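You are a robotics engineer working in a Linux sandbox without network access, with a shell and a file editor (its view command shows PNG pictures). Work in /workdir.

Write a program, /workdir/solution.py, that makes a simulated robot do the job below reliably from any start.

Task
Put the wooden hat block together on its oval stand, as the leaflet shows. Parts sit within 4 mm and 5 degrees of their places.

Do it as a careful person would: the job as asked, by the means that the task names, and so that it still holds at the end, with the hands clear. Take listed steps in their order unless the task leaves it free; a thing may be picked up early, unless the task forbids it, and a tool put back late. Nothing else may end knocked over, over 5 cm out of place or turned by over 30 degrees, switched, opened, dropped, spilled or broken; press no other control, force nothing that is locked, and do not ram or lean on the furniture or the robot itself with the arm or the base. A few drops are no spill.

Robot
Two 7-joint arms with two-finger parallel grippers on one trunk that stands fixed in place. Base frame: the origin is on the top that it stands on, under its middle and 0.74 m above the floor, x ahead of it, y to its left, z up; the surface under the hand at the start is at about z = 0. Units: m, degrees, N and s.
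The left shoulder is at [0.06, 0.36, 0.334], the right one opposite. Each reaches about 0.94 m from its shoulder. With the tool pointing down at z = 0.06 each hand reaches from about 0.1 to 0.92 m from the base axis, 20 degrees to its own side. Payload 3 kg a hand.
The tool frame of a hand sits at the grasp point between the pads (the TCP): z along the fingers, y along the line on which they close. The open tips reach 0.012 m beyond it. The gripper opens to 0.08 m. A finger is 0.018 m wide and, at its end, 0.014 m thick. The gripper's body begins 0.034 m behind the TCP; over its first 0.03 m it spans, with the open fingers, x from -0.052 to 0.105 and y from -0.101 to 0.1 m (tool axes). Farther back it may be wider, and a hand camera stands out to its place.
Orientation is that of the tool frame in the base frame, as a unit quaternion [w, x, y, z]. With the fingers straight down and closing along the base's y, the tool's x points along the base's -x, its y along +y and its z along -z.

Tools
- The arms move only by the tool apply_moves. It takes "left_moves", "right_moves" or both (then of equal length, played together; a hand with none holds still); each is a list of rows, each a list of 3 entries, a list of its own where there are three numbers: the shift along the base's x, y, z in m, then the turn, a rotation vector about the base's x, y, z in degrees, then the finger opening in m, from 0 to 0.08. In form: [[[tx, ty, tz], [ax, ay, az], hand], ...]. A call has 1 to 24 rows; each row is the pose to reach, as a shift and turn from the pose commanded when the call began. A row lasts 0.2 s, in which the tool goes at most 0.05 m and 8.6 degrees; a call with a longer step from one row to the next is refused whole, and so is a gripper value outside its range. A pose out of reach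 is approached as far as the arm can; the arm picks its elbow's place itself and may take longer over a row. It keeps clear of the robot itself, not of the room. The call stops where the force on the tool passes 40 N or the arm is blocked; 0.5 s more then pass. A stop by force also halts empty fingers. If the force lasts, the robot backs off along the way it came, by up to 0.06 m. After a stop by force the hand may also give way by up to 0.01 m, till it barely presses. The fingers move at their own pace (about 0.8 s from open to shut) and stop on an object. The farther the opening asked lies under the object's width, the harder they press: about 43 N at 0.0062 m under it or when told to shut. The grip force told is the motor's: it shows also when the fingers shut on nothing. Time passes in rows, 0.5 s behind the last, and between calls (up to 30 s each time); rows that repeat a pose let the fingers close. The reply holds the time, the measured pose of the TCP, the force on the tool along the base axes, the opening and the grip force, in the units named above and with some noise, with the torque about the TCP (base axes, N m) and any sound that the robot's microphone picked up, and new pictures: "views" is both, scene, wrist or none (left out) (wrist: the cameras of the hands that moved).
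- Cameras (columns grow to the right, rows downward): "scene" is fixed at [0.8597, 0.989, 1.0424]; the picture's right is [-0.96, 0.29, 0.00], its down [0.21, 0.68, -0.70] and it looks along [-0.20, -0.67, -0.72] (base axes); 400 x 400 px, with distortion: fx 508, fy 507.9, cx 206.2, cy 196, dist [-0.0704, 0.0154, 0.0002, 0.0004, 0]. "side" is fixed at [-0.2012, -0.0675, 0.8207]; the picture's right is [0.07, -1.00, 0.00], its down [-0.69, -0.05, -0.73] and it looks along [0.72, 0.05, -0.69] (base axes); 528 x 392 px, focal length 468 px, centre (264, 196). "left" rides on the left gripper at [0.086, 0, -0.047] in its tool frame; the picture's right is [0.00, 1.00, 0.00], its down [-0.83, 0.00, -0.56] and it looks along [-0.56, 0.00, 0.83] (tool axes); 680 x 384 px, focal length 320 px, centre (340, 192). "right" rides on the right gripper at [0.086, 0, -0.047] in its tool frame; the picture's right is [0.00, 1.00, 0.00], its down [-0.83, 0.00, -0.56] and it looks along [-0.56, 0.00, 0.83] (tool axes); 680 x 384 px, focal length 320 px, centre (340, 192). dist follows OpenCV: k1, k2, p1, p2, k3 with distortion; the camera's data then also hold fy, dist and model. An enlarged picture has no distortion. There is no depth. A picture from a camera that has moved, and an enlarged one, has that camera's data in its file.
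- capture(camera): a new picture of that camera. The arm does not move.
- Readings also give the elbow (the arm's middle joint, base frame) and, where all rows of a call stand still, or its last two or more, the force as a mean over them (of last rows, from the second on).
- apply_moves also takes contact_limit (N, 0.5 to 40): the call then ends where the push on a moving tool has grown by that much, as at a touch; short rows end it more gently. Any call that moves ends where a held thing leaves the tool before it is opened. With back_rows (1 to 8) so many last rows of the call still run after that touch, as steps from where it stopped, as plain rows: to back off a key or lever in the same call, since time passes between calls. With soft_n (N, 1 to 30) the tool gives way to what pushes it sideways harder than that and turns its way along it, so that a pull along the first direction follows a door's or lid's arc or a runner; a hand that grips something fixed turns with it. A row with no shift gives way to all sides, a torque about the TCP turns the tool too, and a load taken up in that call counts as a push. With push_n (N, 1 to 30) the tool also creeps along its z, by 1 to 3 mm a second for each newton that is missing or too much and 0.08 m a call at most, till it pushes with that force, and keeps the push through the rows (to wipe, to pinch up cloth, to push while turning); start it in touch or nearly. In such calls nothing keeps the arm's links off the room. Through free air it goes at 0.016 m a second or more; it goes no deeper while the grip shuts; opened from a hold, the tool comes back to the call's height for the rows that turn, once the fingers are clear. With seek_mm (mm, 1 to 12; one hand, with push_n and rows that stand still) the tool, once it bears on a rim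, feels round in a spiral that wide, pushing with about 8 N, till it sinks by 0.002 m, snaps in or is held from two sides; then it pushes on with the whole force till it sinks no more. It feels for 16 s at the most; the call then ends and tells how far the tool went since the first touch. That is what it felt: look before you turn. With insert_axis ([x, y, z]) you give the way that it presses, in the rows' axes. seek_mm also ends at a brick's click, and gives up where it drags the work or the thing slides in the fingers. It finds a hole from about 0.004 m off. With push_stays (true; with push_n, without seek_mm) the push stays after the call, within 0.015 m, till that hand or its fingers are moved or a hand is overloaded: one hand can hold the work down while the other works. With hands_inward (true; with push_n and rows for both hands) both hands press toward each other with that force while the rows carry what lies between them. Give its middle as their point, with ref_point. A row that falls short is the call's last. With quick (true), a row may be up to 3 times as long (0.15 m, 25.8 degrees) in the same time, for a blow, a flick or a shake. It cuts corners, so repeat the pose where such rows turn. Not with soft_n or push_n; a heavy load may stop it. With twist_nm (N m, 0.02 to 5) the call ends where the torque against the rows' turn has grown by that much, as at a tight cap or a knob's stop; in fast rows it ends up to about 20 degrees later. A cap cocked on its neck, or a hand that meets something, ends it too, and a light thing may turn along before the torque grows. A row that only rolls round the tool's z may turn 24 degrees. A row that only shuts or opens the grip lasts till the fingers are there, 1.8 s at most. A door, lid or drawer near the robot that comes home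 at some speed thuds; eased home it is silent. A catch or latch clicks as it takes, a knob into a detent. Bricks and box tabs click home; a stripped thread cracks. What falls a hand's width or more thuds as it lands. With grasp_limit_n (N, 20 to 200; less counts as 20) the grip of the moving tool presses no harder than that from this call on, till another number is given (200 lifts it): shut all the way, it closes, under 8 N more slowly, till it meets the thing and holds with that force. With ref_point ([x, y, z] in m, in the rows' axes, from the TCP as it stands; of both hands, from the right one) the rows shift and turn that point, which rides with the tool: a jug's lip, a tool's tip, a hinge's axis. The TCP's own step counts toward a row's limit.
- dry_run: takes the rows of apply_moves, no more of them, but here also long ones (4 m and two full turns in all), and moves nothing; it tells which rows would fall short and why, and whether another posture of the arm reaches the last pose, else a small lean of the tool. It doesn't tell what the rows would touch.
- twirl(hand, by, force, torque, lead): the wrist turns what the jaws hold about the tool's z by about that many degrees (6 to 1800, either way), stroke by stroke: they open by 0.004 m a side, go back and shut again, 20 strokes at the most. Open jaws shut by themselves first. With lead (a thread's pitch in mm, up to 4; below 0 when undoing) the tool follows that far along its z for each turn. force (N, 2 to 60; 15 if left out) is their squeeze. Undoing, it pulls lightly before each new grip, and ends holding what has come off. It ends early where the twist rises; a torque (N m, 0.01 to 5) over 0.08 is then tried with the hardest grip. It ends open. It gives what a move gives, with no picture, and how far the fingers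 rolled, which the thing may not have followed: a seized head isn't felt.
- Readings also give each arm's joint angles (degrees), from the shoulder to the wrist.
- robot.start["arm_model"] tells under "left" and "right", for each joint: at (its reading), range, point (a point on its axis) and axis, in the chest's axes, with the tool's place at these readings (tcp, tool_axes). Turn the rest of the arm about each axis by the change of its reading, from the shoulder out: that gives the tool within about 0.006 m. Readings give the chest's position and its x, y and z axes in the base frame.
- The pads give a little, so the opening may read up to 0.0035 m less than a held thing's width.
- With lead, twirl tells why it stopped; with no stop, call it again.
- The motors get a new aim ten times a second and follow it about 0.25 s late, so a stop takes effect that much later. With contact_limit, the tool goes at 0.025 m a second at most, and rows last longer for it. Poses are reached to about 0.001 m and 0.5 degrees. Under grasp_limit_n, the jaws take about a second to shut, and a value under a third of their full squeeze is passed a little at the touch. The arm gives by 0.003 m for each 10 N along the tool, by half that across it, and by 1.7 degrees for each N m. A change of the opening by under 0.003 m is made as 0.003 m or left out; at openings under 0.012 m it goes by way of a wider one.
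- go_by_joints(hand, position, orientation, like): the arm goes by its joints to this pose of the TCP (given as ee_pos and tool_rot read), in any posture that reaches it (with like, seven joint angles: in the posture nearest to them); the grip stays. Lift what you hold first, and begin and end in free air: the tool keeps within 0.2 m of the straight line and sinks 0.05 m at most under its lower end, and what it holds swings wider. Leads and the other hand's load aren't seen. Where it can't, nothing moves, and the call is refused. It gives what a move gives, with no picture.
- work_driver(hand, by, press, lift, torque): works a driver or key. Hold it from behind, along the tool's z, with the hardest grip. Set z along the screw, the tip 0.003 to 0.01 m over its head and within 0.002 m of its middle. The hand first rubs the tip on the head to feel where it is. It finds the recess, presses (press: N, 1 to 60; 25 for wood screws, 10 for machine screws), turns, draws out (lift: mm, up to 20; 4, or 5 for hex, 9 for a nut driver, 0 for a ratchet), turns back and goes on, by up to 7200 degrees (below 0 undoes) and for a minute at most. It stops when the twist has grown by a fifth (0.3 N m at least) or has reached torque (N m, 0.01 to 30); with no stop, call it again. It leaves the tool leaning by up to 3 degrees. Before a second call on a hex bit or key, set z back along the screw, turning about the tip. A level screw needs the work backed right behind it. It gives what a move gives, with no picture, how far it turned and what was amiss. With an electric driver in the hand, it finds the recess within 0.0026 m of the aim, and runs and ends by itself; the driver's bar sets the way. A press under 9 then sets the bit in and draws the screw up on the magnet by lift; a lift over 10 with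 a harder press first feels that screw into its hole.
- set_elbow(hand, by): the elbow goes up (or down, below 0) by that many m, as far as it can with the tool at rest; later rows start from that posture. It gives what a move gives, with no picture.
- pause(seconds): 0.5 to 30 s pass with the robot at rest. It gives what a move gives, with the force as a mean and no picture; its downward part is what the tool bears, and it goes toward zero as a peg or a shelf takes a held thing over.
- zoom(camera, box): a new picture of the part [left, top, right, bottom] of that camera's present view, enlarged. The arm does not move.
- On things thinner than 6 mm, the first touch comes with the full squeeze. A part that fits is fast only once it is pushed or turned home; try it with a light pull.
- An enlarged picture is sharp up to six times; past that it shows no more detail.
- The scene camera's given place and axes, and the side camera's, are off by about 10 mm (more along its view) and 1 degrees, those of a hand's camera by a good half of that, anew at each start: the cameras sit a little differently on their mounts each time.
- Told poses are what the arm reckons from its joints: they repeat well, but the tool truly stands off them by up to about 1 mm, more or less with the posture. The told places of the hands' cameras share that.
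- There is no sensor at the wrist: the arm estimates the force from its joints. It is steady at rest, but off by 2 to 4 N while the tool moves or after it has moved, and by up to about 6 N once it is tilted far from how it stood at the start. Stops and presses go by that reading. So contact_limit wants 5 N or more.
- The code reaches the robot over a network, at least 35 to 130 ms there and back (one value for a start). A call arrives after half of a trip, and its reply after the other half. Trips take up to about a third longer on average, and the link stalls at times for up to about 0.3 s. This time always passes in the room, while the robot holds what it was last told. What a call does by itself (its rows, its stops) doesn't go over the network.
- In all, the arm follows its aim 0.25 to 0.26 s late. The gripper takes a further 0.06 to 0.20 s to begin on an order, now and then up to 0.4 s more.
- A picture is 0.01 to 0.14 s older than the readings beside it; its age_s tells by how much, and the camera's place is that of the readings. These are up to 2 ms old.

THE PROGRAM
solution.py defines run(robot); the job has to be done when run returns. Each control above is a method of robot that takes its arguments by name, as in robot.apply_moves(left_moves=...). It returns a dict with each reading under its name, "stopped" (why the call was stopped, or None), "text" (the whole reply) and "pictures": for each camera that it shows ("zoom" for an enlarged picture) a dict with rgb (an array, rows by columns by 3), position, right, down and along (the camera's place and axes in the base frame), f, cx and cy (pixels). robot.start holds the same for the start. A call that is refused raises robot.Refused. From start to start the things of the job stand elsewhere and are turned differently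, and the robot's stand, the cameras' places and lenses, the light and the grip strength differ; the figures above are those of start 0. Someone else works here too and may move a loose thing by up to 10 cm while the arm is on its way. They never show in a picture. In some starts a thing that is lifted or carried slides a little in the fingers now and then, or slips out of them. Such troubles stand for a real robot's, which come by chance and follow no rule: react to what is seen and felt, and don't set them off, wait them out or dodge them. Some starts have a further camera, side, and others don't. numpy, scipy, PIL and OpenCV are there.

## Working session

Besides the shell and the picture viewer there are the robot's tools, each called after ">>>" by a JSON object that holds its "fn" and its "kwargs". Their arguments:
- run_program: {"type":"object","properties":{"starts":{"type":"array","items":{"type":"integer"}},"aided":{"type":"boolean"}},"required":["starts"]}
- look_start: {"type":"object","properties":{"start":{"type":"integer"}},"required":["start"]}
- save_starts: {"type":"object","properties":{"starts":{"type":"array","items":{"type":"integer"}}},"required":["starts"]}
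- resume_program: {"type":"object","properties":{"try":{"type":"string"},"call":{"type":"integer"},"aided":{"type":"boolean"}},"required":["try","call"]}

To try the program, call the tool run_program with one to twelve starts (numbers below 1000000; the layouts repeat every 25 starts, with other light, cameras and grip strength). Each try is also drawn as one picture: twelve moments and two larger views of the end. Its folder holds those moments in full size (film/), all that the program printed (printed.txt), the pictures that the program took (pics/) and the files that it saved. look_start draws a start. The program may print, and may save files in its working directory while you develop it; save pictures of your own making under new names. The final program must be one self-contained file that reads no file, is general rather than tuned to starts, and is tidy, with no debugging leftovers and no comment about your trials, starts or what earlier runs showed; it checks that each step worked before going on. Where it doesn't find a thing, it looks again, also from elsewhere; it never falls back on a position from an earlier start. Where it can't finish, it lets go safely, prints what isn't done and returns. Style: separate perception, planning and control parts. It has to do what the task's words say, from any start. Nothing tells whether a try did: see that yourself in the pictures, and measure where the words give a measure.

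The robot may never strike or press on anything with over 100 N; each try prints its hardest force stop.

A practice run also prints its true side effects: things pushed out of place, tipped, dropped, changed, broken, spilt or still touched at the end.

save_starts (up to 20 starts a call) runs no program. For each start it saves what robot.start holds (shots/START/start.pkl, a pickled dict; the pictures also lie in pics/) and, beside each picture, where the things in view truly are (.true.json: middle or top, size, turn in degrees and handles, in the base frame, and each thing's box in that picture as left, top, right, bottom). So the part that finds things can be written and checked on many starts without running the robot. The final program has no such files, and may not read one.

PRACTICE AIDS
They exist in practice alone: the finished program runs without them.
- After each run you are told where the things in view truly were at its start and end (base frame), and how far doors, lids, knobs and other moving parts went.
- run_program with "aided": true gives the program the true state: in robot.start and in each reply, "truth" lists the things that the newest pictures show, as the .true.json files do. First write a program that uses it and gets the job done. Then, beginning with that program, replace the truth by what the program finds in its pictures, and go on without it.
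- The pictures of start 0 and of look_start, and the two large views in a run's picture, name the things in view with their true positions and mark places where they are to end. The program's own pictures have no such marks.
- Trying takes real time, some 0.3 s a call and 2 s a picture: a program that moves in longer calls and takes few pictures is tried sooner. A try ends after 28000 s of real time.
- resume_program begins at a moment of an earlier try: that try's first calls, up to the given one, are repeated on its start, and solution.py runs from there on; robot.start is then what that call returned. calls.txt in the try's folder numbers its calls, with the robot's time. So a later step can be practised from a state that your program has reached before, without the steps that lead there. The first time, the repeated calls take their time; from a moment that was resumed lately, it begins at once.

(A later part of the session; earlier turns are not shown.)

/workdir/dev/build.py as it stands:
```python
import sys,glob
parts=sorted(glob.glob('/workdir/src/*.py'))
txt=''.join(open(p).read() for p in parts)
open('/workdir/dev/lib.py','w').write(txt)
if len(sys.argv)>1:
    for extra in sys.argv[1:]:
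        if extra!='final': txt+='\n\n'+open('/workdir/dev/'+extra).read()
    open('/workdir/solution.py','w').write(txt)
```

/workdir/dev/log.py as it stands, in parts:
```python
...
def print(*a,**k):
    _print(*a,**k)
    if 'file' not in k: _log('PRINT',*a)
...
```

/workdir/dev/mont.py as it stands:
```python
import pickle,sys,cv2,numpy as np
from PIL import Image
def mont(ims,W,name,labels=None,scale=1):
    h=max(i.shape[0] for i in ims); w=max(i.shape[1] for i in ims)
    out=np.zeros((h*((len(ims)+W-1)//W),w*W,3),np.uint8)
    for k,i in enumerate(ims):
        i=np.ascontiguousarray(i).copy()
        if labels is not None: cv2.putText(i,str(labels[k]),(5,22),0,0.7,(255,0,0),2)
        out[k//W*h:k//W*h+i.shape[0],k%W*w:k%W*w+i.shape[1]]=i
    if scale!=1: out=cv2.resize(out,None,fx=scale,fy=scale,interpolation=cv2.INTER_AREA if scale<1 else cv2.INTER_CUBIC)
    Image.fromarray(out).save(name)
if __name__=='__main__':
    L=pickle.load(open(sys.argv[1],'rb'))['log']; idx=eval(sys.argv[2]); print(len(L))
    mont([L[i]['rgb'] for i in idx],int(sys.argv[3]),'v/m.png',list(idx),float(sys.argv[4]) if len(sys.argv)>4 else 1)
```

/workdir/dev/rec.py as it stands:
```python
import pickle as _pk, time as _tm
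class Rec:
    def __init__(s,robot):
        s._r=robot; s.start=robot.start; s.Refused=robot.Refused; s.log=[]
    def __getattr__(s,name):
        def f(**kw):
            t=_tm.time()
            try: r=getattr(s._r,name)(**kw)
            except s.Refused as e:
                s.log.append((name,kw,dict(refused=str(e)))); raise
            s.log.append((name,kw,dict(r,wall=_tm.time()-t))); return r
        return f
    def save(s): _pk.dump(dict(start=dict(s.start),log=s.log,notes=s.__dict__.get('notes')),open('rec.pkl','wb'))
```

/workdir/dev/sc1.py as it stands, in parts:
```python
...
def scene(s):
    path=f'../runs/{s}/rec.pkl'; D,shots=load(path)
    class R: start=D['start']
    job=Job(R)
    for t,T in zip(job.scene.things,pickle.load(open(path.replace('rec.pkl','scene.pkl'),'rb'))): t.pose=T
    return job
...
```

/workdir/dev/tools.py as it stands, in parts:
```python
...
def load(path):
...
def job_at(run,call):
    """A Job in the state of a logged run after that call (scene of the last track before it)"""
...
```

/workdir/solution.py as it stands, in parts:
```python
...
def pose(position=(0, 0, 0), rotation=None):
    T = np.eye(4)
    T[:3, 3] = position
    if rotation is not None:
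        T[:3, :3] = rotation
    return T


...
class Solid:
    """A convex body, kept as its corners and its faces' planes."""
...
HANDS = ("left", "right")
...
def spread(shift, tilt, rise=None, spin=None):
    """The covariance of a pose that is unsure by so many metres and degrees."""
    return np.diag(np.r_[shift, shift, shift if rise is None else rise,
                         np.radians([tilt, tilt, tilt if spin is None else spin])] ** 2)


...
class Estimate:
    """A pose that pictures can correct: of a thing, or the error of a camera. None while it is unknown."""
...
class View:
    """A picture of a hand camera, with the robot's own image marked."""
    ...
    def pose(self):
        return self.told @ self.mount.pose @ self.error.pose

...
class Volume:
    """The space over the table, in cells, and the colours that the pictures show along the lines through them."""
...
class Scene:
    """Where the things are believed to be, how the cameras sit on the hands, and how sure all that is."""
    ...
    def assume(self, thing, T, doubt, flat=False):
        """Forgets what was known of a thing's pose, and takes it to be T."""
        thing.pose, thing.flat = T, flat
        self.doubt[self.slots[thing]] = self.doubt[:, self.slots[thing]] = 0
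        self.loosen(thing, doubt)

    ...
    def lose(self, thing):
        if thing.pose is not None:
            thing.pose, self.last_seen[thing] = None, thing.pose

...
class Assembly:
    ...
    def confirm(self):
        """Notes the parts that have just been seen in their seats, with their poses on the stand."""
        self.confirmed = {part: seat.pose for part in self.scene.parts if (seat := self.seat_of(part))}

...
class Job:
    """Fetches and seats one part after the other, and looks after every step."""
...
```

>>> {"fn": "run_program", "kwargs": {"starts": [143,147,148,149,150,151]}}

```text
start 143: the program ran to its end; ended at 436 s after 269 calls; force stops 0; side effects: none; picture: runs/068_start143/film.png
truly, at the start (base frame, m): oval block stand middle [0.514, 0.078, 0.03], turned 89.0 degrees; brim half middle [0.511, -0.13, 0.026], turned -91.0 degrees; brim half middle [0.456, -0.298, 0.026], turned -90.0 degrees; long crown piece middle [0.382, 0.319, 0.063], turned 76.0 degrees; long crown piece middle [0.502, 0.353, 0.063], turned 87.0 degrees; short crown piece middle [0.601, 0.267, 0.063], turned 93.0 degrees; short crown piece middle [0.607, 0.352, 0.063], turned 86.0 degrees; key piece middle [0.604, 0.48, 0.073], turned -37.0 degrees; hat board middle [0.514, 0.078, 0.006], turned 89.0 degrees
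truly, at the end (base frame, m): oval block stand middle [0.514, 0.078, 0.03], turned 89.0 degrees; brim half middle [0.513, 0.011, 0.042], turned -91.0 degrees; brim half middle [0.515, 0.145, 0.042], turned 89.0 degrees; long crown piece middle [0.463, 0.078, 0.079], turned 89.0 degrees; long crown piece middle [0.565, 0.076, 0.079], turned -91.0 degrees; short crown piece middle [0.514, 0.014, 0.079], turned -91.0 degrees; short crown piece middle [0.514, 0.142, 0.079], turned 89.0 degrees; key piece middle [0.514, 0.077, 0.089], turned -91.0 degrees; yellow scrap tray middle [0.48, -0.655, 0.013], turned 90.0 degrees
The hat block is put together.

start 147: the program ran to its end; ended at 380 s after 237 calls; force stops 0; side effects: none; picture: runs/068_start147/film.png
truly, at the start (base frame, m): oval block stand middle [0.481, 0.071, 0.03], turned 91.0 degrees; brim half middle [0.486, -0.138, 0.026], turned -89.0 degrees; brim half middle [0.489, -0.264, 0.026], turned -89.0 degrees; long crown piece middle [0.327, 0.36, 0.063], turned -48.0 degrees; long crown piece middle [0.46, 0.345, 0.063], turned 89.0 degrees; short crown piece middle [0.54, 0.265, 0.063], turned 92.0 degrees; short crown piece middle [0.631, 0.27, 0.063], turned -68.0 degrees; key piece middle [0.571, 0.45, 0.073], turned -43.0 degrees; hat board middle [0.481, 0.071, 0.006], turned 91.0 degrees
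truly, at the end (base frame, m): oval block stand middle [0.482, 0.07, 0.03], turned 91.0 degrees; brim half middle [0.483, 0.003, 0.042], turned -89.0 degrees; brim half middle [0.48, 0.137, 0.042], turned 92.0 degrees; long crown piece middle [0.532, 0.072, 0.079], turned -88.0 degrees; long crown piece middle [0.431, 0.068, 0.079], turned 92.0 degrees; short crown piece middle [0.48, 0.134, 0.079], turned 91.0 degrees; short crown piece middle [0.483, 0.007, 0.079], turned -89.0 degrees; key piece middle [0.481, 0.071, 0.089], turned -87.0 degrees; yellow scrap tray middle [0.43, -0.655, 0.013], turned 90.0 degrees
The hat block is put together.

start 148: the program ran to its end; ended at 377 s after 232 calls; force stops 0; side effects: none; picture: runs/068_start148/film.png
truly, at the start (base frame, m): oval block stand middle [0.519, -0.031, 0.03], turned 89.0 degrees; brim half middle [0.517, -0.24, 0.026], turned -91.0 degrees; brim half middle [0.515, -0.366, 0.026], turned -91.0 degrees; long crown piece middle [0.354, 0.28, 0.062], turned -20.0 degrees; long crown piece middle [0.508, 0.244, 0.063], turned 87.0 degrees; short crown piece middle [0.668, 0.189, 0.063], turned -144.0 degrees; short crown piece middle [0.628, 0.272, 0.063], turned -74.0 degrees; key piece middle [0.644, 0.368, 0.073], turned 24.0 degrees; hat board middle [0.519, -0.031, 0.006], turned 89.0 degrees; leaflet middle [0.191, -0.046, 0.133], turned 81.0 degrees
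truly, at the end (base frame, m): oval block stand middle [0.519, -0.032, 0.03], turned 89.0 degrees; brim half middle [0.519, -0.099, 0.042], turned -91.0 degrees; brim half middle [0.521, 0.035, 0.042], turned 89.0 degrees; long crown piece middle [0.571, -0.032, 0.079], turned -91.0 degrees; long crown piece middle [0.469, -0.031, 0.079], turned 89.0 degrees; short crown piece middle [0.519, -0.096, 0.079], turned -91.0 degrees; short crown piece middle [0.521, 0.032, 0.079], turned 89.0 degrees; key piece middle [0.52, -0.032, 0.089], turned 89.0 degrees
The hat block is put together.

start 149: the program ran to its end; ended at 419 s after 256 calls; force stops 0; side effects: none; picture: runs/068_start149/film.png
truly, at the start (base frame, m): oval block stand middle [0.474, 0.022, 0.03], turned 89.0 degrees; brim half middle [0.471, -0.187, 0.026], turned -91.0 degrees; brim half middle [0.47, -0.313, 0.026], turned -91.0 degrees; long crown piece middle [0.355, 0.301, 0.063], turned -87.0 degrees; long crown piece middle [0.443, 0.341, 0.063], turned -95.0 degrees; short crown piece middle [0.603, 0.206, 0.063], turned -20.0 degrees; short crown piece middle [0.568, 0.295, 0.063], turned 86.0 degrees; key piece middle [0.585, 0.387, 0.073], turned 31.0 degrees; hat board middle [0.474, 0.022, 0.006], turned 89.0 degrees
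truly, at the end (base frame, m): oval block stand middle [0.474, 0.022, 0.03], turned 89.0 degrees; brim half middle [0.474, -0.046, 0.042], turned -91.0 degrees; brim half middle [0.476, 0.088, 0.042], turned 89.0 degrees; long crown piece middle [0.424, 0.022, 0.079], turned 89.0 degrees; long crown piece middle [0.525, 0.02, 0.079], turned -91.0 degrees; short crown piece middle [0.476, 0.084, 0.079], turned 89.0 degrees; short crown piece middle [0.474, -0.043, 0.079], turned -91.0 degrees; key piece middle [0.474, 0.02, 0.089], turned 89.0 degrees
The hat block is put together.

start 150: the program ran to its end; ended at 426 s after 259 calls; force stops 0; side effects: none; picture: runs/068_start150/film.png
truly, at the start (base frame, m): oval block stand middle [0.523, -0.05, 0.03], turned 93.0 degrees; brim half middle [0.534, -0.258, 0.026], turned -87.0 degrees; brim half middle [0.579, -0.423, 0.026], turned -84.0 degrees; long crown piece middle [0.376, 0.165, 0.063], turned 18.0 degrees; long crown piece middle [0.516, 0.262, 0.063], turned 98.0 degrees; short crown piece middle [0.658, 0.154, 0.063], turned 157.0 degrees; short crown piece middle [0.599, 0.23, 0.063], turned 90.0 degrees; key piece middle [0.654, 0.437, 0.025], turned -38.0 degrees; hat board middle [0.523, -0.05, 0.006], turned 93.0 degrees
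truly, at the end (base frame, m): oval block stand middle [0.523, -0.05, 0.03], turned 93.0 degrees; brim half middle [0.527, -0.116, 0.042], turned -87.0 degrees; brim half middle [0.52, 0.017, 0.042], turned 93.0 degrees; long crown piece middle [0.574, -0.047, 0.079], turned -87.0 degrees; long crown piece middle [0.473, -0.052, 0.079], turned 93.0 degrees; short crown piece middle [0.527, -0.113, 0.079], turned -87.0 degrees; short crown piece middle [0.52, 0.015, 0.079], turned 92.0 degrees; key piece middle [0.524, -0.049, 0.089], turned -87.0 degrees
Setback: the short crown piece slid in the fingers
Setback: the short crown piece slid in the fingers
The hat block is put together.

start 151: the program ran to its end; ended at 1104 s after 495 calls; force stops 1, the hardest at 40 N; side effects: none; picture: runs/068_start151/film.png
truly, at the start (base frame, m): oval block stand middle [0.553, -0.012, 0.03], turned 4.0 degrees; brim half middle [0.584, -0.243, 0.026], turned -89.0 degrees; brim half middle [0.463, -0.424, 0.026], turned 74.0 degrees; long crown piece middle [0.319, 0.225, 0.025], turned 91.0 degrees; long crown piece middle [0.511, 0.26, 0.063], turned 89.0 degrees; short crown piece middle [0.611, 0.176, 0.063], turned 95.0 degrees; short crown piece middle [0.673, 0.254, 0.063], turned -62.0 degrees; key piece middle [0.588, 0.351, 0.073], turned -179.0 degrees; hat board middle [0.528, -0.015, 0.006], turned 91.0 degrees; leaflet middle [0.18, 0.066, 0.133], turned 90.0 degrees
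truly, at the end (base frame, m): oval block stand middle [0.553, -0.012, 0.03], turned 4.0 degrees; brim half middle [0.487, -0.018, 0.042], turned -176.0 degrees; brim half middle [0.62, -0.008, 0.042], turned 4.0 degrees; long crown piece middle [0.557, -0.064, 0.079], turned -176.0 degrees; long crown piece middle [0.55, 0.038, 0.079], turned 4.0 degrees; short crown piece middle [0.617, -0.009, 0.079], turned 4.0 degrees; short crown piece middle [0.49, -0.018, 0.079], turned -176.0 degrees; key piece middle [0.554, -0.013, 0.089], turned -176.0 degrees
Setback: the brim half slipped out of the fingers
Setback: the brim half slipped out of the fingers
Setback: the brim half slipped out of the fingers
The hat block is put together.
```

```bash
cd /workdir/runs/068_start151; head -3 calls.txt | cut -c1-300; grep -n -i 'stop' calls.txt | cut -c1-260 | head -20; wc -l calls.txt; ls pics | head -120 | grep png | tr '\n' ' '
```

```text
1 2.6 s go_by_joints
2 5.3 s go_by_joints
3 7.8 s go_by_joints
495 calls.txt
000_left.png 000_right.png 000_scene.png 000_side.png 005_left.png 008_left.png 011_left.png 013_left.png 017_right.png 020_right.png 023_right.png 025_right.png 030_right.png 033_right.png 038_right.png 045_right.png 047_right.png 050_right.png 052_right.png 057_right.png 060_right.png 065_right.png 071_right.png 073_right.png 076_right.png 079_right.png 083_right.png 085_right.png 090_right.png 092_right.png 096_right.png 097_zoom.png 099_right.png 100_zoom.png 109_right.png 110_zoom.png 114_right.png 116_right.png 121_right.png 127_right.png 129_right.png 131_right.png 134_right.png 137_right.png 140_right.png 144_right.png 146_right.png 150_right.png 151_zoom.png 153_right.png 154_zoom.png 163_right.png 164_zoom.png 168_left.png 170_left.png 175_left.png 177_left.png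 179_left.png 182_left.png 183_zoom.png 
```

View /workdir/runs/068_start151/film.png

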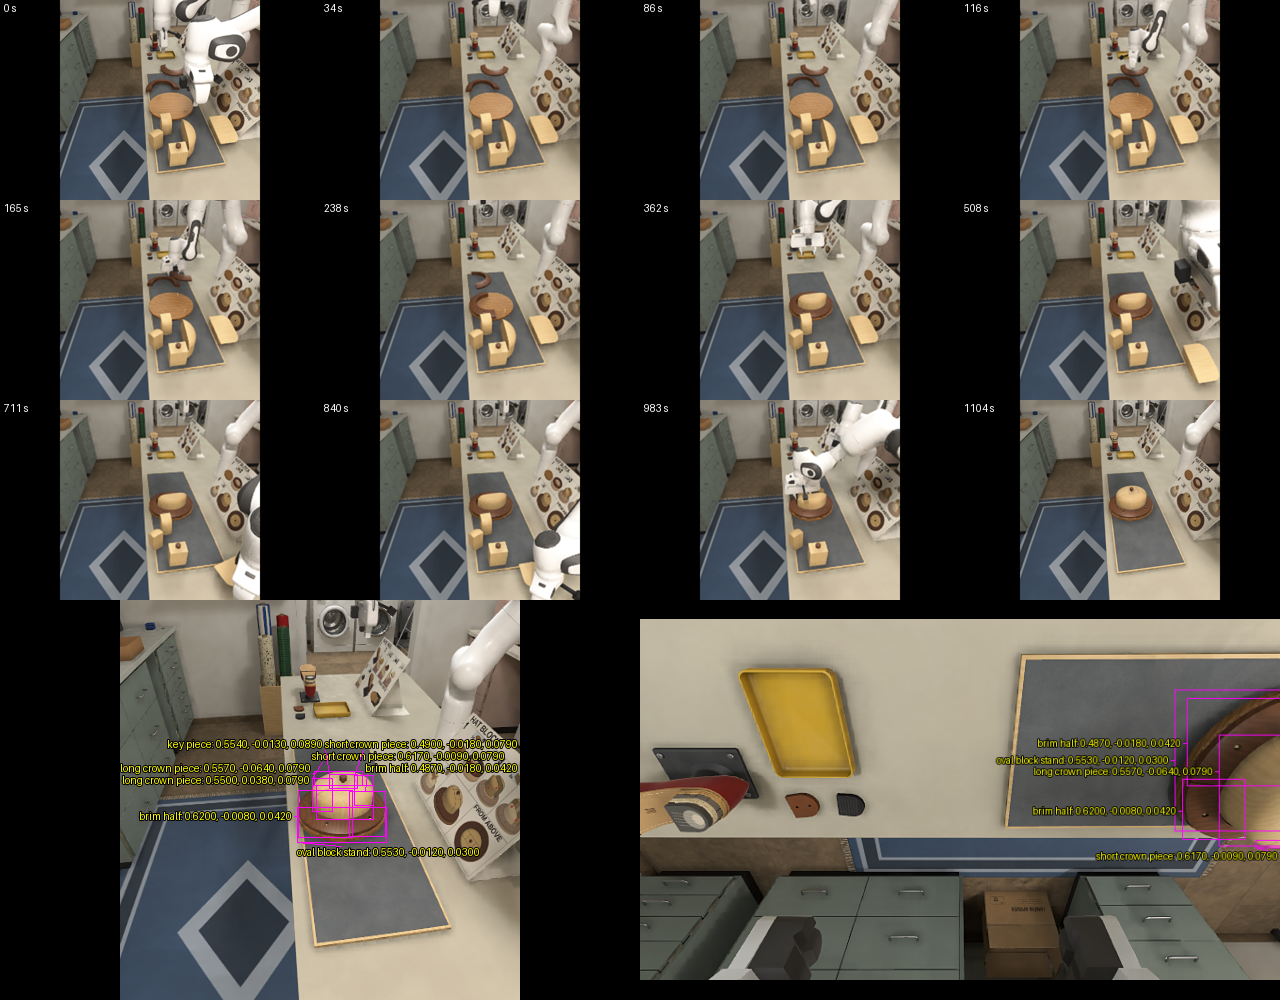

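```bash
cd /workdir/dev; export OMP_NUM_THREADS=1 OPENBLAS_NUM_THREADS=1; cp ../solution.py solution_068.py; cp -r ../src src_068
for r in 067_start6 067_start3; do echo $r; awk '/^search 16v.*missing \[./{exit} {a[NR]=$0} END{for(i=NR-1;i>0;i--) if(a[i]~/^WITHDRAWN/){for(j=i-4;j<=i+2;j++) print substr(a[j],1,170); break}}' ../runs/$r/log.txt; done
cat > mkhook2.py <<'E'
# mkhook2.py RUN CALL INDEX x y z: seeds a resumed job, with thing INDEX lost and last seen at x y z
from tools import *
import sys
run,call,idx=sys.argv[1],int(sys.argv[2]),eval(sys.argv[3]); at=[float(v) for v in sys.argv[4:7]]
job=job_at(run,call); D,shots=load(f'../runs/{run}/rec.pkl')
for i,t in enumerate(job.scene.things):
    if t.pose is None: t.pose=[x[2][i] for x in D['notes'] if x[0]<=call and x[2][i] is not None][-1]
c,n,poses,mounts,errs=D['notes'][0]; M={h:Estimate(pose=m) for h,m in zip(HANDS,mounts)}
table=Volume([View(x['pic'],M[x['cam']],x['clouds']) for x in shots if x['call']<c][:8]).table(job.scene.board.pose)
for i,t in enumerate(job.scene.things): print(i,t.shape.name,t.pose[:3,3])
if at: job.scene.things[idx[0]].pose[:3,3]=at
L=lambda T:np.round(T,6).tolist()
open('hook3.py','w').write(f'''
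_init2=Job.__init__
def _seed(self,robot):
    robot.start=dict(robot.start); robot.start.setdefault('arm_model',{json.loads(json.dumps(D['start']['arm_model'],default=lambda a:a.tolist()))})
    robot.start['pictures']={{h:robot._r.capture(camera=h)['pictures'][h] for h in HANDS}}
    _init2(self,robot)
    for t,T in zip(self.scene.things,{[L(t.pose) for t in job.scene.things]}):
        T=np.array(T); T[:3,:3]=Rotation.from_matrix(T[:3,:3]).as_matrix()
        flat=T[2,2]>.9995; self.scene.assume(t,T,Scene.SEATED if flat else Scene.RELEASED,flat)
    for m,T in zip(self.scene.mounts.values(),{[L(m.pose) for m in job.scene.mounts.values()]}):
        T=np.array(T); T[:3,:3]=Rotation.from_matrix(T[:3,:3]).as_matrix(); self.scene.assume(m,T,spread(.0005,.05))
    for i in {idx}: self.scene.lose(self.scene.things[i])
    self.assembly.confirm(); self.scene.table=Solid(np.array({L(table.corners)}))
Job.__init__=_seed
''')
E
```

```text
067_start6
#155 t305 r 2r d[0.0, 0.0, 40.0] a[0.0, 0.0, 0.0] o62 clNone -> [446.2, 41.5, 191.0] F[1.4, -2.8, -0.7] w62.4  
#156 t307 r 3r d[0.0, 0.0, 0.0] a[0, 0, 0] o0 clNone -> [446.2, 41.5, 190.9] F[1.3, -3.1, -0.6] w0.0  
PRINT Setback: DROPPED long crown piece
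#157 t308 r 4r d[0.4, 0.3, 80.0] a[0.0, 0.0, 0.0] o0 clNone -> [446.9, 41.8, 270.8] F[0.3, -1.0, -1.5] w0.0  
WITHDRAWN
#158 swing r [0.4, -0.52, 0.42]
#159 swing l [0.49, 0.45, 0.47]
067_start3
#119 t219 r 2r d[0.0, 0.0, 40.0] a[0.0, 0.0, 0.0] o62 clNone -> [547.6, 125.5, 191.0] F[1.0, -0.1, -4.6] w62.5  
#120 t221 r 3r d[0.0, 0.0, 0.0] a[0, 0, 0] o0 clNone -> [547.6, 125.5, 190.9] F[1.1, -0.1, -4.4] w0.0  
PRINT Setback: DROPPED long crown piece
#121 t223 r 3r d[-0.1, 0.4, 80.0] a[0.0, 0.0, 0.0] o0 clNone -> [547.8, 125.5, 270.6] F[1.9, -0.2, -3.0] w0.0  
WITHDRAWN
#122 swing r [0.4, -0.52, 0.42]
#123 swing l [0.49, 0.45, 0.47]
```

```bash
cd /workdir/dev; export OMP_NUM_THREADS=1 OPENBLAS_NUM_THREADS=1; python mkhook2.py 067_start6 157 '[6]' 0.446 0.042 0.076; python build.py rec.py log.py hook3.py; grep -c _seed ../solution.py
```

```text
0 board [ 0.48   0.038 -0.001]
1 leaflet [ 0.176 -0.045  0.001]
2 stand [0.48  0.038 0.011]
3 brim half [0.48  0.105 0.027]
4 brim half [ 0.482 -0.029  0.027]
5 long crown piece [0.338 0.246 0.011]
6 long crown piece [0.446 0.267 0.077]
7 short crown piece [0.63  0.222 0.012]
8 short crown piece [0.567 0.314 0.012]
9 key piece [0.561 0.399 0.012]
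2
```

>>> {"fn": "resume_program", "kwargs": {"try": "067_start6", "call": 157}}

```text
start 6: the program ran to its end; ended at 567 s after 116 calls; force stops 0; side effects: none; picture: runs/069_start6/film.png
truly, at the start (base frame, m): oval block stand middle [0.48, 0.038, 0.03], turned 91.0 degrees; brim half middle [0.483, -0.171, 0.026], turned -89.0 degrees; brim half middle [0.484, -0.297, 0.026], turned -89.0 degrees; long crown piece middle [0.312, 0.258, 0.062], turned -150.0 degrees; long crown piece middle [0.462, 0.313, 0.063], turned 89.0 degrees; short crown piece middle [0.629, 0.222, 0.063], turned -169.0 degrees; short crown piece middle [0.567, 0.314, 0.063], turned 88.0 degrees; key piece middle [0.561, 0.399, 0.073], turned -179.0 degrees; hat board middle [0.48, 0.038, 0.006], turned 91.0 degrees
truly, at the end (base frame, m): oval block stand middle [0.481, 0.038, 0.03], turned 91.0 degrees; brim half middle [0.482, -0.029, 0.042], turned -90.0 degrees; brim half middle [0.48, 0.105, 0.042], turned 91.0 degrees; long crown piece middle [0.543, -0.275, 0.063], turned -70.0 degrees; long crown piece middle [0.507, 0.058, 0.075], turned 57.0 degrees; short crown piece middle [0.447, -0.254, 0.063], turned -168.0 degrees; short crown piece middle [0.439, 0.366, 0.063], turned 58.0 degrees; key piece middle [0.561, 0.399, 0.073], turned -179.0 degrees
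Not done: there is no way to take hold of the long crown piece. Not in place: long crown piece, long crown piece, short crown piece, short crown piece, key piece
```

```bash
cd /workdir/dev; export OMP_NUM_THREADS=1 OPENBLAS_NUM_THREADS=1; grep -v '^#\|^  track' ../runs/069_start6/log.txt | cut -c1-160; python mkhook2.py 067_start3 121 '[5]' 0.548 0.125 0.076
```

```text
search 8v 7s missing ['lo']
search 16v 14s missing ['lo']
PLAN 0.4s None
STROKE 17s [0.504, 0.06, 0.011] 146 FD None
SEATED br 0.4 0.4 -0.1|br 1.2 0.1 -0.4|
PLAN 0.3s None
STROKE 9s [0.504, 0.06, 0.011] 146 FD None
SEATED br 1.2 -0.1 -0.3|br -0.3 0.4 -0.5|
PLAN 0.3s None
STROKE 9s [0.504, 0.059, 0.011] 146 FD None
SEATED br 1.1 -0.1 -0.3|br -0.3 0.4 -0.5|
PLAN 0.3s None
STROKE 10s [0.504, 0.059, 0.011] 146 FD None
STROKE 5s [0.531, 0.041, 0.027] -34 CD None
PRINT Not done: there is no way to take hold of the long crown piece. Not in place: long crown piece, long crown piece, short crown piece, short crown piece, ke
wall 349s calls 114
0 board [ 0.517 -0.009 -0.001]
1 leaflet [ 0.162 -0.004  0.001]
2 stand [ 0.517 -0.009  0.011]
3 brim half [0.519 0.057 0.027]
4 brim half [ 0.514 -0.076  0.027]
5 long crown piece [ 0.467 -0.007  0.027]
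6 long crown piece [0.503 0.207 0.076]
7 short crown piece [0.654 0.279 0.012]
8 short crown piece [0.631 0.176 0.012]
9 key piece [0.67  0.4   0.011]
```

```bash
cd /workdir/dev; export OMP_NUM_THREADS=1 OPENBLAS_NUM_THREADS=1; python mkhook2.py 067_start3 121 '[6]' 0.548 0.125 0.076 >/dev/null; python build.py rec.py log.py hook3.py
```

```text
(no output)
```

>>> {"fn": "resume_program", "kwargs": {"try": "067_start3", "call": 121}}

```text
start 3: the program ran to its end; ended at 869 s after 174 calls; force stops 0; side effects: hat end0 on the floor; picture: runs/070_start3/film.png
truly, at the start (base frame, m): oval block stand middle [0.516, -0.01, 0.03], turned 88.0 degrees; brim half middle [0.508, -0.218, 0.026], turned -92.0 degrees; brim half middle [0.454, -0.389, 0.026], turned -100.0 degrees; long crown piece middle [0.328, 0.109, 0.056], turned 81.0 degrees; long crown piece middle [0.457, 0.283, 0.063], turned 178.0 degrees; short crown piece middle [0.63, 0.176, 0.063], turned -28.0 degrees; short crown piece middle [0.653, 0.278, 0.063], turned 113.0 degrees; key piece middle [0.669, 0.414, 0.07], turned 118.0 degrees; hat board middle [0.516, -0.01, 0.006], turned 88.0 degrees; leaflet middle [0.163, -0.005, 0.133], turned 91.0 degrees
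truly, at the end (base frame, m): oval block stand middle [0.516, -0.01, 0.03], turned 88.0 degrees; brim half middle [0.514, -0.077, 0.042], turned -92.0 degrees; brim half middle [0.518, 0.056, 0.042], turned 88.0 degrees; long crown piece middle [0.466, -0.009, 0.079], turned 87.0 degrees; long crown piece middle [0.466, 0.219, 0.036], turned -114.0 degrees; short crown piece middle [0.812, 0.232, -0.707], turned 15.0 degrees; short crown piece middle [0.653, 0.278, 0.063], turned 113.0 degrees; key piece middle [0.669, 0.414, 0.07], turned 118.0 degrees
Not done: can't find the short crown piece. Not in place: long crown piece, short crown piece, short crown piece, key piece
```

```bash
cd /workdir/dev; grep -v '^#\|^  track' ../runs/070_start3/log.txt | cut -c1-140; python build.py final; cmp ../solution.py solution_068.py && echo "clean final restored"
```

```text
search 4v 23s missing ['sh']
search 8v 32s missing ['sh']
search 16v 65s missing ['sh']
PLAN 0.3s None
STROKE 73s [0.585, 0.164, 0.011] 167 CD left 6 [0.672, 0.144, 0.053] z[0.0, 0.0, -1.0] => [0.527, 0.178, 0.036] 167
search 4v 27s missing ['sh']
search 8v 31s missing ['sh']
search 16v 63s missing ['sh']
PLAN 0.3s None
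STROKE 20s [0.569, 0.171, 0.011] 161 CD left 6 [0.654, 0.143, 0.053] z[0.0, 0.0, -1.0] => [0.513, 0.191, 0.036] 161
search 4v 20s missing ['sh']
search 8v 28s missing ['sh']
search 16v 59s missing ['sh']
PLAN 0.3s None
STROKE 29s [0.518, 0.197, 0.011] 156 CD left 6 [0.593, 0.156, 0.053] z[-0.0, -0.0, -1.0] => [0.463, 0.221, 0.036] 156
search 4v 19s missing ['sh']
search 8v 27s missing ['sh']
search 16v 63s missing ['sh']
PRINT Not done: can't find the short crown piece. Not in place: long crown piece, short crown piece, short crown piece, key piece
wall 1141s calls 172
clean final restored
```

>>> {"fn": "run_program", "kwargs": {"starts": [152,153,154,155,156,157,158,159,160,161]}}

```text
start 152: the program ran to its end; ended at 521 s after 284 calls; force stops 0; side effects: none; picture: runs/071_start152/film.png
truly, at the start (base frame, m): oval block stand middle [0.525, 0.03, 0.03], turned 90.0 degrees; brim half middle [0.525, -0.179, 0.026], turned -90.0 degrees; brim half middle [0.572, -0.394, 0.025], turned 111.0 degrees; long crown piece middle [0.394, 0.27, 0.063], turned -115.0 degrees; long crown piece middle [0.51, 0.305, 0.063], turned 88.0 degrees; short crown piece middle [0.674, 0.218, 0.063], turned 156.0 degrees; short crown piece middle [0.615, 0.305, 0.063], turned 87.0 degrees; key piece middle [0.662, 0.407, 0.073], turned -81.0 degrees; hat board middle [0.525, 0.03, 0.006], turned 90.0 degrees; leaflet middle [0.175, -0.002, 0.133], turned 87.0 degrees
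truly, at the end (base frame, m): oval block stand middle [0.525, 0.03, 0.03], turned 90.0 degrees; brim half middle [0.525, -0.037, 0.042], turned -90.0 degrees; brim half middle [0.526, 0.097, 0.042], turned 90.0 degrees; long crown piece middle [0.576, 0.03, 0.079], turned -90.0 degrees; long crown piece middle [0.475, 0.03, 0.079], turned 90.0 degrees; short crown piece middle [0.525, -0.034, 0.079], turned -89.0 degrees; short crown piece middle [0.526, 0.094, 0.079], turned 90.0 degrees; key piece middle [0.526, 0.03, 0.089], turned -90.0 degrees
Setback: the brim half has moved
Setback: the short crown piece slipped out of the fingers
The hat block is put together.

start 153: the program ran to its end; ended at 385 s after 230 calls; force stops 0; side effects: none; picture: runs/071_start153/film.png
truly, at the start (base frame, m): oval block stand middle [0.516, -0.01, 0.03], turned 88.0 degrees; brim half middle [0.508, -0.218, 0.026], turned -92.0 degrees; brim half middle [0.454, -0.389, 0.026], turned -100.0 degrees; long crown piece middle [0.328, 0.109, 0.056], turned 81.0 degrees; long crown piece middle [0.457, 0.283, 0.063], turned 178.0 degrees; short crown piece middle [0.63, 0.176, 0.063], turned -28.0 degrees; short crown piece middle [0.653, 0.278, 0.063], turned 113.0 degrees; key piece middle [0.669, 0.414, 0.07], turned 118.0 degrees; hat board middle [0.516, -0.01, 0.006], turned 88.0 degrees
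truly, at the end (base frame, m): oval block stand middle [0.516, -0.01, 0.03], turned 88.0 degrees; brim half middle [0.514, -0.077, 0.042], turned -93.0 degrees; brim half middle [0.519, 0.057, 0.042], turned 88.0 degrees; long crown piece middle [0.467, -0.007, 0.079], turned 87.0 degrees; long crown piece middle [0.568, -0.012, 0.079], turned -93.0 degrees; short crown piece middle [0.514, -0.073, 0.079], turned -93.0 degrees; short crown piece middle [0.52, 0.054, 0.079], turned 87.0 degrees; key piece middle [0.517, -0.01, 0.089], turned 87.0 degrees
The hat block is put together.

start 154: the program ran to its end; ended at 447 s after 264 calls; force stops 0; side effects: none; picture: runs/071_start154/film.png
truly, at the start (base frame, m): oval block stand middle [0.531, -0.034, 0.03], turned 89.0 degrees; brim half middle [0.527, -0.243, 0.026], turned -91.0 degrees; brim half middle [0.554, -0.398, 0.026], turned 87.0 degrees; long crown piece middle [0.386, 0.215, 0.063], turned 71.0 degrees; long crown piece middle [0.521, 0.241, 0.063], turned 87.0 degrees; short crown piece middle [0.651, 0.169, 0.063], turned 93.0 degrees; short crown piece middle [0.686, 0.262, 0.063], turned -75.0 degrees; key piece middle [0.622, 0.362, 0.073], turned 14.0 degrees; hat board middle [0.531, -0.034, 0.006], turned 89.0 degrees; leaflet middle [0.183, -0.022, 0.133], turned 85.0 degrees
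truly, at the end (base frame, m): oval block stand middle [0.531, -0.034, 0.03], turned 89.0 degrees; brim half middle [0.53, -0.101, 0.042], turned -91.0 degrees; brim half middle [0.533, 0.033, 0.042], turned 89.0 degrees; long crown piece middle [0.481, -0.032, 0.079], turned 89.0 degrees; long crown piece middle [0.582, -0.035, 0.079], turned -91.0 degrees; short crown piece middle [0.532, 0.03, 0.079], turned 88.0 degrees; short crown piece middle [0.53, -0.098, 0.079], turned -91.0 degrees; key piece middle [0.531, -0.033, 0.089], turned 88.0 degrees
Setback: the brim half has moved
Setback: the brim half isn't in its seat
Setback: the short crown piece slid in the fingers
The hat block is put together.

start 155: the program ran to its end; ended at 385 s after 232 calls; force stops 0; side effects: none; picture: runs/071_start155/film.png
truly, at the start (base frame, m): oval block stand middle [0.53, -0.022, 0.03], turned 87.0 degrees; brim half middle [0.52, -0.231, 0.026], turned -93.0 degrees; brim half middle [0.536, -0.408, 0.026], turned -94.0 degrees; long crown piece middle [0.391, 0.217, 0.063], turned -42.0 degrees; long crown piece middle [0.527, 0.253, 0.063], turned 85.0 degrees; short crown piece middle [0.623, 0.164, 0.063], turned 91.0 degrees; short crown piece middle [0.632, 0.248, 0.063], turned 84.0 degrees; key piece middle [0.682, 0.341, 0.073], turned -28.0 degrees; hat board middle [0.53, -0.022, 0.006], turned 87.0 degrees
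truly, at the end (base frame, m): oval block stand middle [0.53, -0.022, 0.03], turned 87.0 degrees; brim half middle [0.527, -0.09, 0.042], turned -93.0 degrees; brim half middle [0.533, 0.044, 0.042], turned 87.0 degrees; long crown piece middle [0.581, -0.025, 0.079], turned -93.0 degrees; long crown piece middle [0.48, -0.02, 0.079], turned 87.0 degrees; short crown piece middle [0.528, -0.086, 0.079], turned -93.0 degrees; short crown piece middle [0.534, 0.041, 0.079], turned 87.0 degrees; key piece middle [0.53, -0.023, 0.089], turned -93.0 degrees
The hat block is put together.

start 156: the program ran to its end; ended at 426 s after 255 calls; force stops 0; side effects: none; picture: runs/071_start156/film.png
truly, at the start (base frame, m): oval block stand middle [0.48, 0.038, 0.03], turned 91.0 degrees; brim half middle [0.483, -0.171, 0.026], turned -89.0 degrees; brim half middle [0.484, -0.297, 0.026], turned -89.0 degrees; long crown piece middle [0.312, 0.258, 0.062], turned -150.0 degrees; long crown piece middle [0.462, 0.313, 0.063], turned 89.0 degrees; short crown piece middle [0.629, 0.222, 0.063], turned -169.0 degrees; short crown piece middle [0.567, 0.314, 0.063], turned 88.0 degrees; key piece middle [0.561, 0.399, 0.073], turned -179.0 degrees; hat board middle [0.48, 0.038, 0.006], turned 91.0 degrees
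truly, at the end (base frame, m): oval block stand middle [0.481, 0.038, 0.03], turned 91.0 degrees; brim half middle [0.482, -0.029, 0.042], turned -90.0 degrees; brim half middle [0.48, 0.105, 0.042], turned 91.0 degrees; long crown piece middle [0.532, 0.038, 0.079], turned -90.0 degrees; long crown piece middle [0.43, 0.038, 0.079], turned 91.0 degrees; short crown piece middle [0.481, 0.101, 0.079], turned 91.0 degrees; short crown piece middle [0.483, -0.026, 0.079], turned -89.0 degrees; key piece middle [0.482, 0.037, 0.089], turned 90.0 degrees
The hat block is put together.

start 157: the program ran to its end; ended at 386 s after 230 calls; force stops 0; side effects: none; picture: runs/071_start157/film.png
truly, at the start (base frame, m): oval block stand middle [0.531, 0.085, 0.03], turned 90.0 degrees; brim half middle [0.529, -0.124, 0.026], turned -90.0 degrees; brim half middle [0.595, -0.327, 0.026], turned 91.0 degrees; long crown piece middle [0.388, 0.349, 0.063], turned 60.0 degrees; long crown piece middle [0.518, 0.36, 0.063], turned 88.0 degrees; short crown piece middle [0.618, 0.274, 0.063], turned 94.0 degrees; short crown piece middle [0.623, 0.359, 0.063], turned 87.0 degrees; key piece middle [0.678, 0.474, 0.073], turned -136.0 degrees; hat board middle [0.531, 0.085, 0.006], turned 90.0 degrees; leaflet middle [0.215, -0.018, 0.133], turned 86.0 degrees
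truly, at the end (base frame, m): oval block stand middle [0.531, 0.085, 0.03], turned 89.0 degrees; brim half middle [0.531, 0.018, 0.042], turned -91.0 degrees; brim half middle [0.533, 0.152, 0.042], turned 89.0 degrees; long crown piece middle [0.482, 0.086, 0.079], turned 89.0 degrees; long crown piece middle [0.583, 0.083, 0.079], turned -91.0 degrees; short crown piece middle [0.531, 0.021, 0.079], turned -91.0 degrees; short crown piece middle [0.533, 0.149, 0.079], turned 89.0 degrees; key piece middle [0.533, 0.085, 0.089], turned -91.0 degrees; yellow scrap tray middle [0.48, -0.655, 0.013], turned 90.0 degrees
The hat block is put together.

start 158: the program ran to its end; ended at 994 s after 471 calls; force stops 0; side effects: none; picture: runs/071_start158/film.png
truly, at the start (base frame, m): oval block stand middle [0.512, 0.073, 0.03], turned 89.0 degrees; brim half middle [0.507, -0.135, 0.026], turned -91.0 degrees; brim half middle [0.502, -0.33, 0.026], turned 64.0 degrees; long crown piece middle [0.277, 0.379, 0.025], turned 84.0 degrees; long crown piece middle [0.465, 0.392, 0.063], turned 69.0 degrees; short crown piece middle [0.602, 0.261, 0.063], turned 93.0 degrees; short crown piece middle [0.634, 0.349, 0.063], turned 62.0 degrees; key piece middle [0.591, 0.46, 0.073], turned -103.0 degrees; hat board middle [0.512, 0.073, 0.006], turned 89.0 degrees
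truly, at the end (base frame, m): oval block stand middle [0.513, 0.073, 0.03], turned 88.0 degrees; brim half middle [0.511, 0.005, 0.042], turned -92.0 degrees; brim half middle [0.514, 0.139, 0.042], turned 89.0 degrees; long crown piece middle [0.563, 0.071, 0.079], turned -92.0 degrees; long crown piece middle [0.462, 0.074, 0.079], turned 89.0 degrees; short crown piece middle [0.515, 0.136, 0.079], turned 88.0 degrees; short crown piece middle [0.511, 0.008, 0.079], turned -91.0 degrees; key piece middle [0.513, 0.071, 0.089], turned -92.0 degrees; yellow scrap tray middle [0.48, -0.655, 0.013], turned 90.0 degrees
Setback: the long crown piece is no longer where it was
Setback: the short crown piece slid in the fingers
Setback: the short crown piece slipped out of the fingers
Setback: the key piece slipped out of the fingers
The hat block is put together.

start 159: the program ran to its end; ended at 422 s after 250 calls; force stops 0; side effects: none; picture: runs/071_start159/film.png
truly, at the start (base frame, m): oval block stand middle [0.515, 0.08, 0.03], turned 87.0 degrees; brim half middle [0.506, -0.128, 0.026], turned -93.0 degrees; brim half middle [0.454, -0.339, 0.025], turned 134.0 degrees; long crown piece middle [0.401, 0.352, 0.063], turned -123.0 degrees; long crown piece middle [0.512, 0.355, 0.063], turned 85.0 degrees; short crown piece middle [0.662, 0.273, 0.063], turned 66.0 degrees; short crown piece middle [0.617, 0.351, 0.063], turned 84.0 degrees; key piece middle [0.574, 0.573, 0.025], turned 166.0 degrees; hat board middle [0.515, 0.08, 0.006], turned 87.0 degrees; leaflet middle [0.183, 0.045, 0.133], turned 83.0 degrees
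truly, at the end (base frame, m): oval block stand middle [0.515, 0.08, 0.03], turned 87.0 degrees; brim half middle [0.512, 0.013, 0.042], turned -93.0 degrees; brim half middle [0.519, 0.147, 0.042], turned 88.0 degrees; long crown piece middle [0.567, 0.078, 0.079], turned -92.0 degrees; long crown piece middle [0.465, 0.082, 0.079], turned 88.0 degrees; short crown piece middle [0.518, 0.144, 0.079], turned 88.0 degrees; short crown piece middle [0.514, 0.016, 0.079], turned -92.0 degrees; key piece middle [0.516, 0.08, 0.089], turned 88.0 degrees; yellow scrap tray middle [0.48, -0.655, 0.013], turned 90.0 degrees
The hat block is put together.

start 160: the program ran to its end; ended at 413 s after 244 calls; force stops 0; side effects: none; picture: runs/071_start160/film.png
truly, at the start (base frame, m): oval block stand middle [0.513, -0.028, 0.03], turned 86.0 degrees; brim half middle [0.5, -0.236, 0.026], turned -94.0 degrees; brim half middle [0.414, -0.419, 0.026], turned 98.0 degrees; long crown piece middle [0.433, 0.29, 0.063], turned -85.0 degrees; long crown piece middle [0.516, 0.247, 0.063], turned 84.0 degrees; short crown piece middle [0.61, 0.156, 0.063], turned 90.0 degrees; short crown piece middle [0.621, 0.241, 0.063], turned 83.0 degrees; key piece middle [0.603, 0.357, 0.073], turned -76.0 degrees; hat board middle [0.513, -0.028, 0.006], turned 86.0 degrees
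truly, at the end (base frame, m): oval block stand middle [0.514, -0.028, 0.03], turned 86.0 degrees; brim half middle [0.51, -0.095, 0.042], turned -93.0 degrees; brim half middle [0.518, 0.039, 0.042], turned 86.0 degrees; long crown piece middle [0.565, -0.031, 0.079], turned -93.0 degrees; long crown piece middle [0.464, -0.025, 0.079], turned 87.0 degrees; short crown piece middle [0.51, -0.091, 0.079], turned -93.0 degrees; short crown piece middle [0.518, 0.036, 0.079], turned 87.0 degrees; key piece middle [0.515, -0.028, 0.089], turned -93.0 degrees
Setback: the key piece slipped out of the fingers
The hat block is put together.

start 161: the program ran to its end; ended at 416 s after 255 calls; force stops 0; side effects: none; picture: runs/071_start161/film.png
truly, at the start (base frame, m): oval block stand middle [0.522, 0.014, 0.03], turned 89.0 degrees; brim half middle [0.518, -0.195, 0.026], turned -91.0 degrees; brim half middle [0.511, -0.363, 0.026], turned 78.0 degrees; long crown piece middle [0.359, 0.285, 0.062], turned -50.0 degrees; long crown piece middle [0.513, 0.289, 0.063], turned 87.0 degrees; short crown piece middle [0.597, 0.231, 0.063], turned 79.0 degrees; short crown piece middle [0.679, 0.281, 0.063], turned -145.0 degrees; key piece middle [0.644, 0.416, 0.073], turned -156.0 degrees; hat board middle [0.522, 0.014, 0.006], turned 89.0 degrees
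truly, at the end (base frame, m): oval block stand middle [0.522, 0.013, 0.03], turned 89.0 degrees; brim half middle [0.522, -0.054, 0.042], turned -91.0 degrees; brim half middle [0.524, 0.08, 0.042], turned 89.0 degrees; long crown piece middle [0.574, 0.012, 0.079], turned -92.0 degrees; long crown piece middle [0.472, 0.015, 0.079], turned 88.0 degrees; short crown piece middle [0.525, 0.076, 0.079], turned 88.0 degrees; short crown piece middle [0.521, -0.051, 0.079], turned -91.0 degrees; key piece middle [0.523, 0.013, 0.089], turned -92.0 degrees
Setback: the short crown piece slipped out of the fingers
Setback: the short crown piece slid in the fingers
The hat block is put together.
```

```bash
cd /workdir; cmp solution.py dev/solution_068.py && echo same; ls runs | tail -20; cat dev/chk.py | head -80; ls runs/071_start152
```

```text
same
067_start6
067_start9
068_start143
068_start147
068_start148
068_start149
068_start150
068_start151
069_start6
070_start3
071_start152
071_start153
071_start154
071_start155
071_start156
071_start157
071_start158
071_start159
071_start160
071_start161
import numpy as np
D={
117:([.536,-.034,-5],[('b',.47,-.029,.042,175),('b',.603,-.041,.042,-5),('l',.533,-.085,.079,175),('l',.541,.015,.079,-5),('s',.474,-.028,.079,175),('s',.6,-.041,.079,-6),('k',.537,-.035,.089,-6)]),
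118:([.52,.038,89],[('b',.519,-.029,.042,-91),('b',.521,.105,.042,89),('l',.47,.04,.079,89),('l',.571,.037,.079,-91),('s',.519,-.025,.079,-91),('s',.522,.102,.079,89),('k',.521,.038,.089,-92)]),
119:([.533,.07,91],[('b',.534,.003,.042,-89),('b',.532,.137,.042,91),('l',.483,.069,.079,92),('l',.584,.07,.079,-89),('s',.535,.006,.079,-89),('s',.532,.133,.079,91),('k',.534,.07,.089,-89)]),
124:([.474,.022,89],[('b',.476,.088,.042,89),('b',.474,-.046,.042,-91),('l',.424,.022,.079,89),('l',.525,.02,.079,-90),('s',.475,.085,.079,89),('s',.474,-.043,.079,-90),('k',.475,.021,.089,90)]),
125:([.523,-.05,93],[('b',.527,-.117,.042,-87),('b',.52,.017,.042,93),('l',.575,-.047,.079,-87),('l',.473,-.053,.079,94),('s',.521,.014,.079,93),('s',.528,-.114,.079,-86),('k',.524,-.05,.089,-87)]),
126:([.553,-.012,4],[('b',.487,-.018,.042,-176),('b',.62,-.008,.042,4),('l',.557,-.064,.079,-175),('l',.55,.038,.079,4),('s',.616,-.008,.079,4),('s',.49,-.017,.079,-176),('k',.553,-.013,.089,-176)]),
127:([.525,.03,90],[('b',.526,-.037,.042,-90),('b',.526,.097,.042,90),('l',.577,.03,.079,-90),('l',.475,.029,.079,90),('s',.526,-.034,.079,-90),('s',.526,.094,.079,91),('k',.526,.03,.089,-90)]),
128:([.516,-.01,88],[('b',.514,-.077,.042,-92),('b',.52,.057,.042,88),('l',.466,-.008,.079,88),('l',.568,-.012,.079,-92),('s',.515,-.074,.079,-92),('s',.519,.054,.079,88),('k',.518,-.009,.089,-92)]),
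129:([.531,-.034,89],[('b',.53,-.101,.042,-91),('b',.532,.033,.042,89),('l',.48,-.034,.079,89),('l',.582,-.035,.079,-91),('s',.531,.03,.079,90),('s',.53,-.099,.079,-91),('k',.532,-.034,.089,89)]),
130:([.53,-.023,87],[('b',.527,-.09,.042,-93),('b',.533,.044,.042,87),('l',.581,-.025,.079,-93),('l',.48,-.021,.079,87),('s',.527,-.087,.079,-93),('s',.534,.041,.079,87),('k',.53,-.023,.089,-93)]),
133:([.513,.073,88],[('b',.511,.006,.042,-92),('b',.515,.14,.042,88),('l',.563,.071,.079,-92),('l',.462,.075,.079,88),('s',.515,.137,.079,88),('s',.51,.008,.079,-92),('k',.513,.073,.089,-92)]),
134:([.515,.08,87],[('b',.512,.013,.042,-93),('b',.519,.146,.042,88),('l',.566,.077,.079,-93),('l',.465,.081,.079,87),('s',.519,.143,.079,87),('s',.513,.016,.079,-93),('k',.516,.079,.089,87)]),
}
seat={'b':(.067,0,.042),'l':(0,.05,.079),'s':(.063,0,.079),'k':(0,0,.089)}
for n,((sx,sy,a),P) in D.items():
    e=[];an=[]
    for k,x,y,z,t in P:
        r=np.radians(t if abs((t-a+180)%360-180)<90 else t); 
        flip=abs((t-a+180)%360-180)>90
        A=np.radians(a+180*flip); R=np.array([[np.cos(A),-np.sin(A)],[np.sin(A),np.cos(A)]])
        p=R@np.array(seat[k][:2])+[sx,sy]
        e.append(np.linalg.norm([x-p[0],y-p[1],z-seat[k][2]])*1e3); an.append(abs((t-a+90)%180-90))
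    print(n,np.round(e,1),max(an))
calls.txt
film
film.png
pics
printed.txt
solution.py
```

```bash
cd /workdir; for s in 152 153 154 155 156 157 158 159 160 161; do echo "== $s"; tail -25 runs/071_start$s/printed.txt; cmp runs/071_start$s/solution.py solution.py; done; ls runs/071_start152/film
```

```text
== 152
Setback: the brim half has moved
Setback: the short crown piece slipped out of the fingers
The hat block is put together.
== 153
The hat block is put together.
== 154
Setback: the brim half has moved
Setback: the brim half isn't in its seat
Setback: the short crown piece slid in the fingers
The hat block is put together.
== 155
The hat block is put together.
== 156
The hat block is put together.
== 157
The hat block is put together.
== 158
Setback: the long crown piece is no longer where it was
Setback: the short crown piece slid in the fingers
Setback: the short crown piece slipped out of the fingers
Setback: the key piece slipped out of the fingers
The hat block is put together.
== 159
The hat block is put together.
== 160
Setback: the key piece slipped out of the fingers
The hat block is put together.
== 161
Setback: the short crown piece slipped out of the fingers
Setback: the short crown piece slid in the fingers
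The hat block is put together.
00_0s.png
01_31s.png
02_65s.png
03_96s.png
04_120s.png
05_154s.png
06_183s.png
07_232s.png
08_278s.png
09_345s.png
10_428s.png
11_521s.png
```

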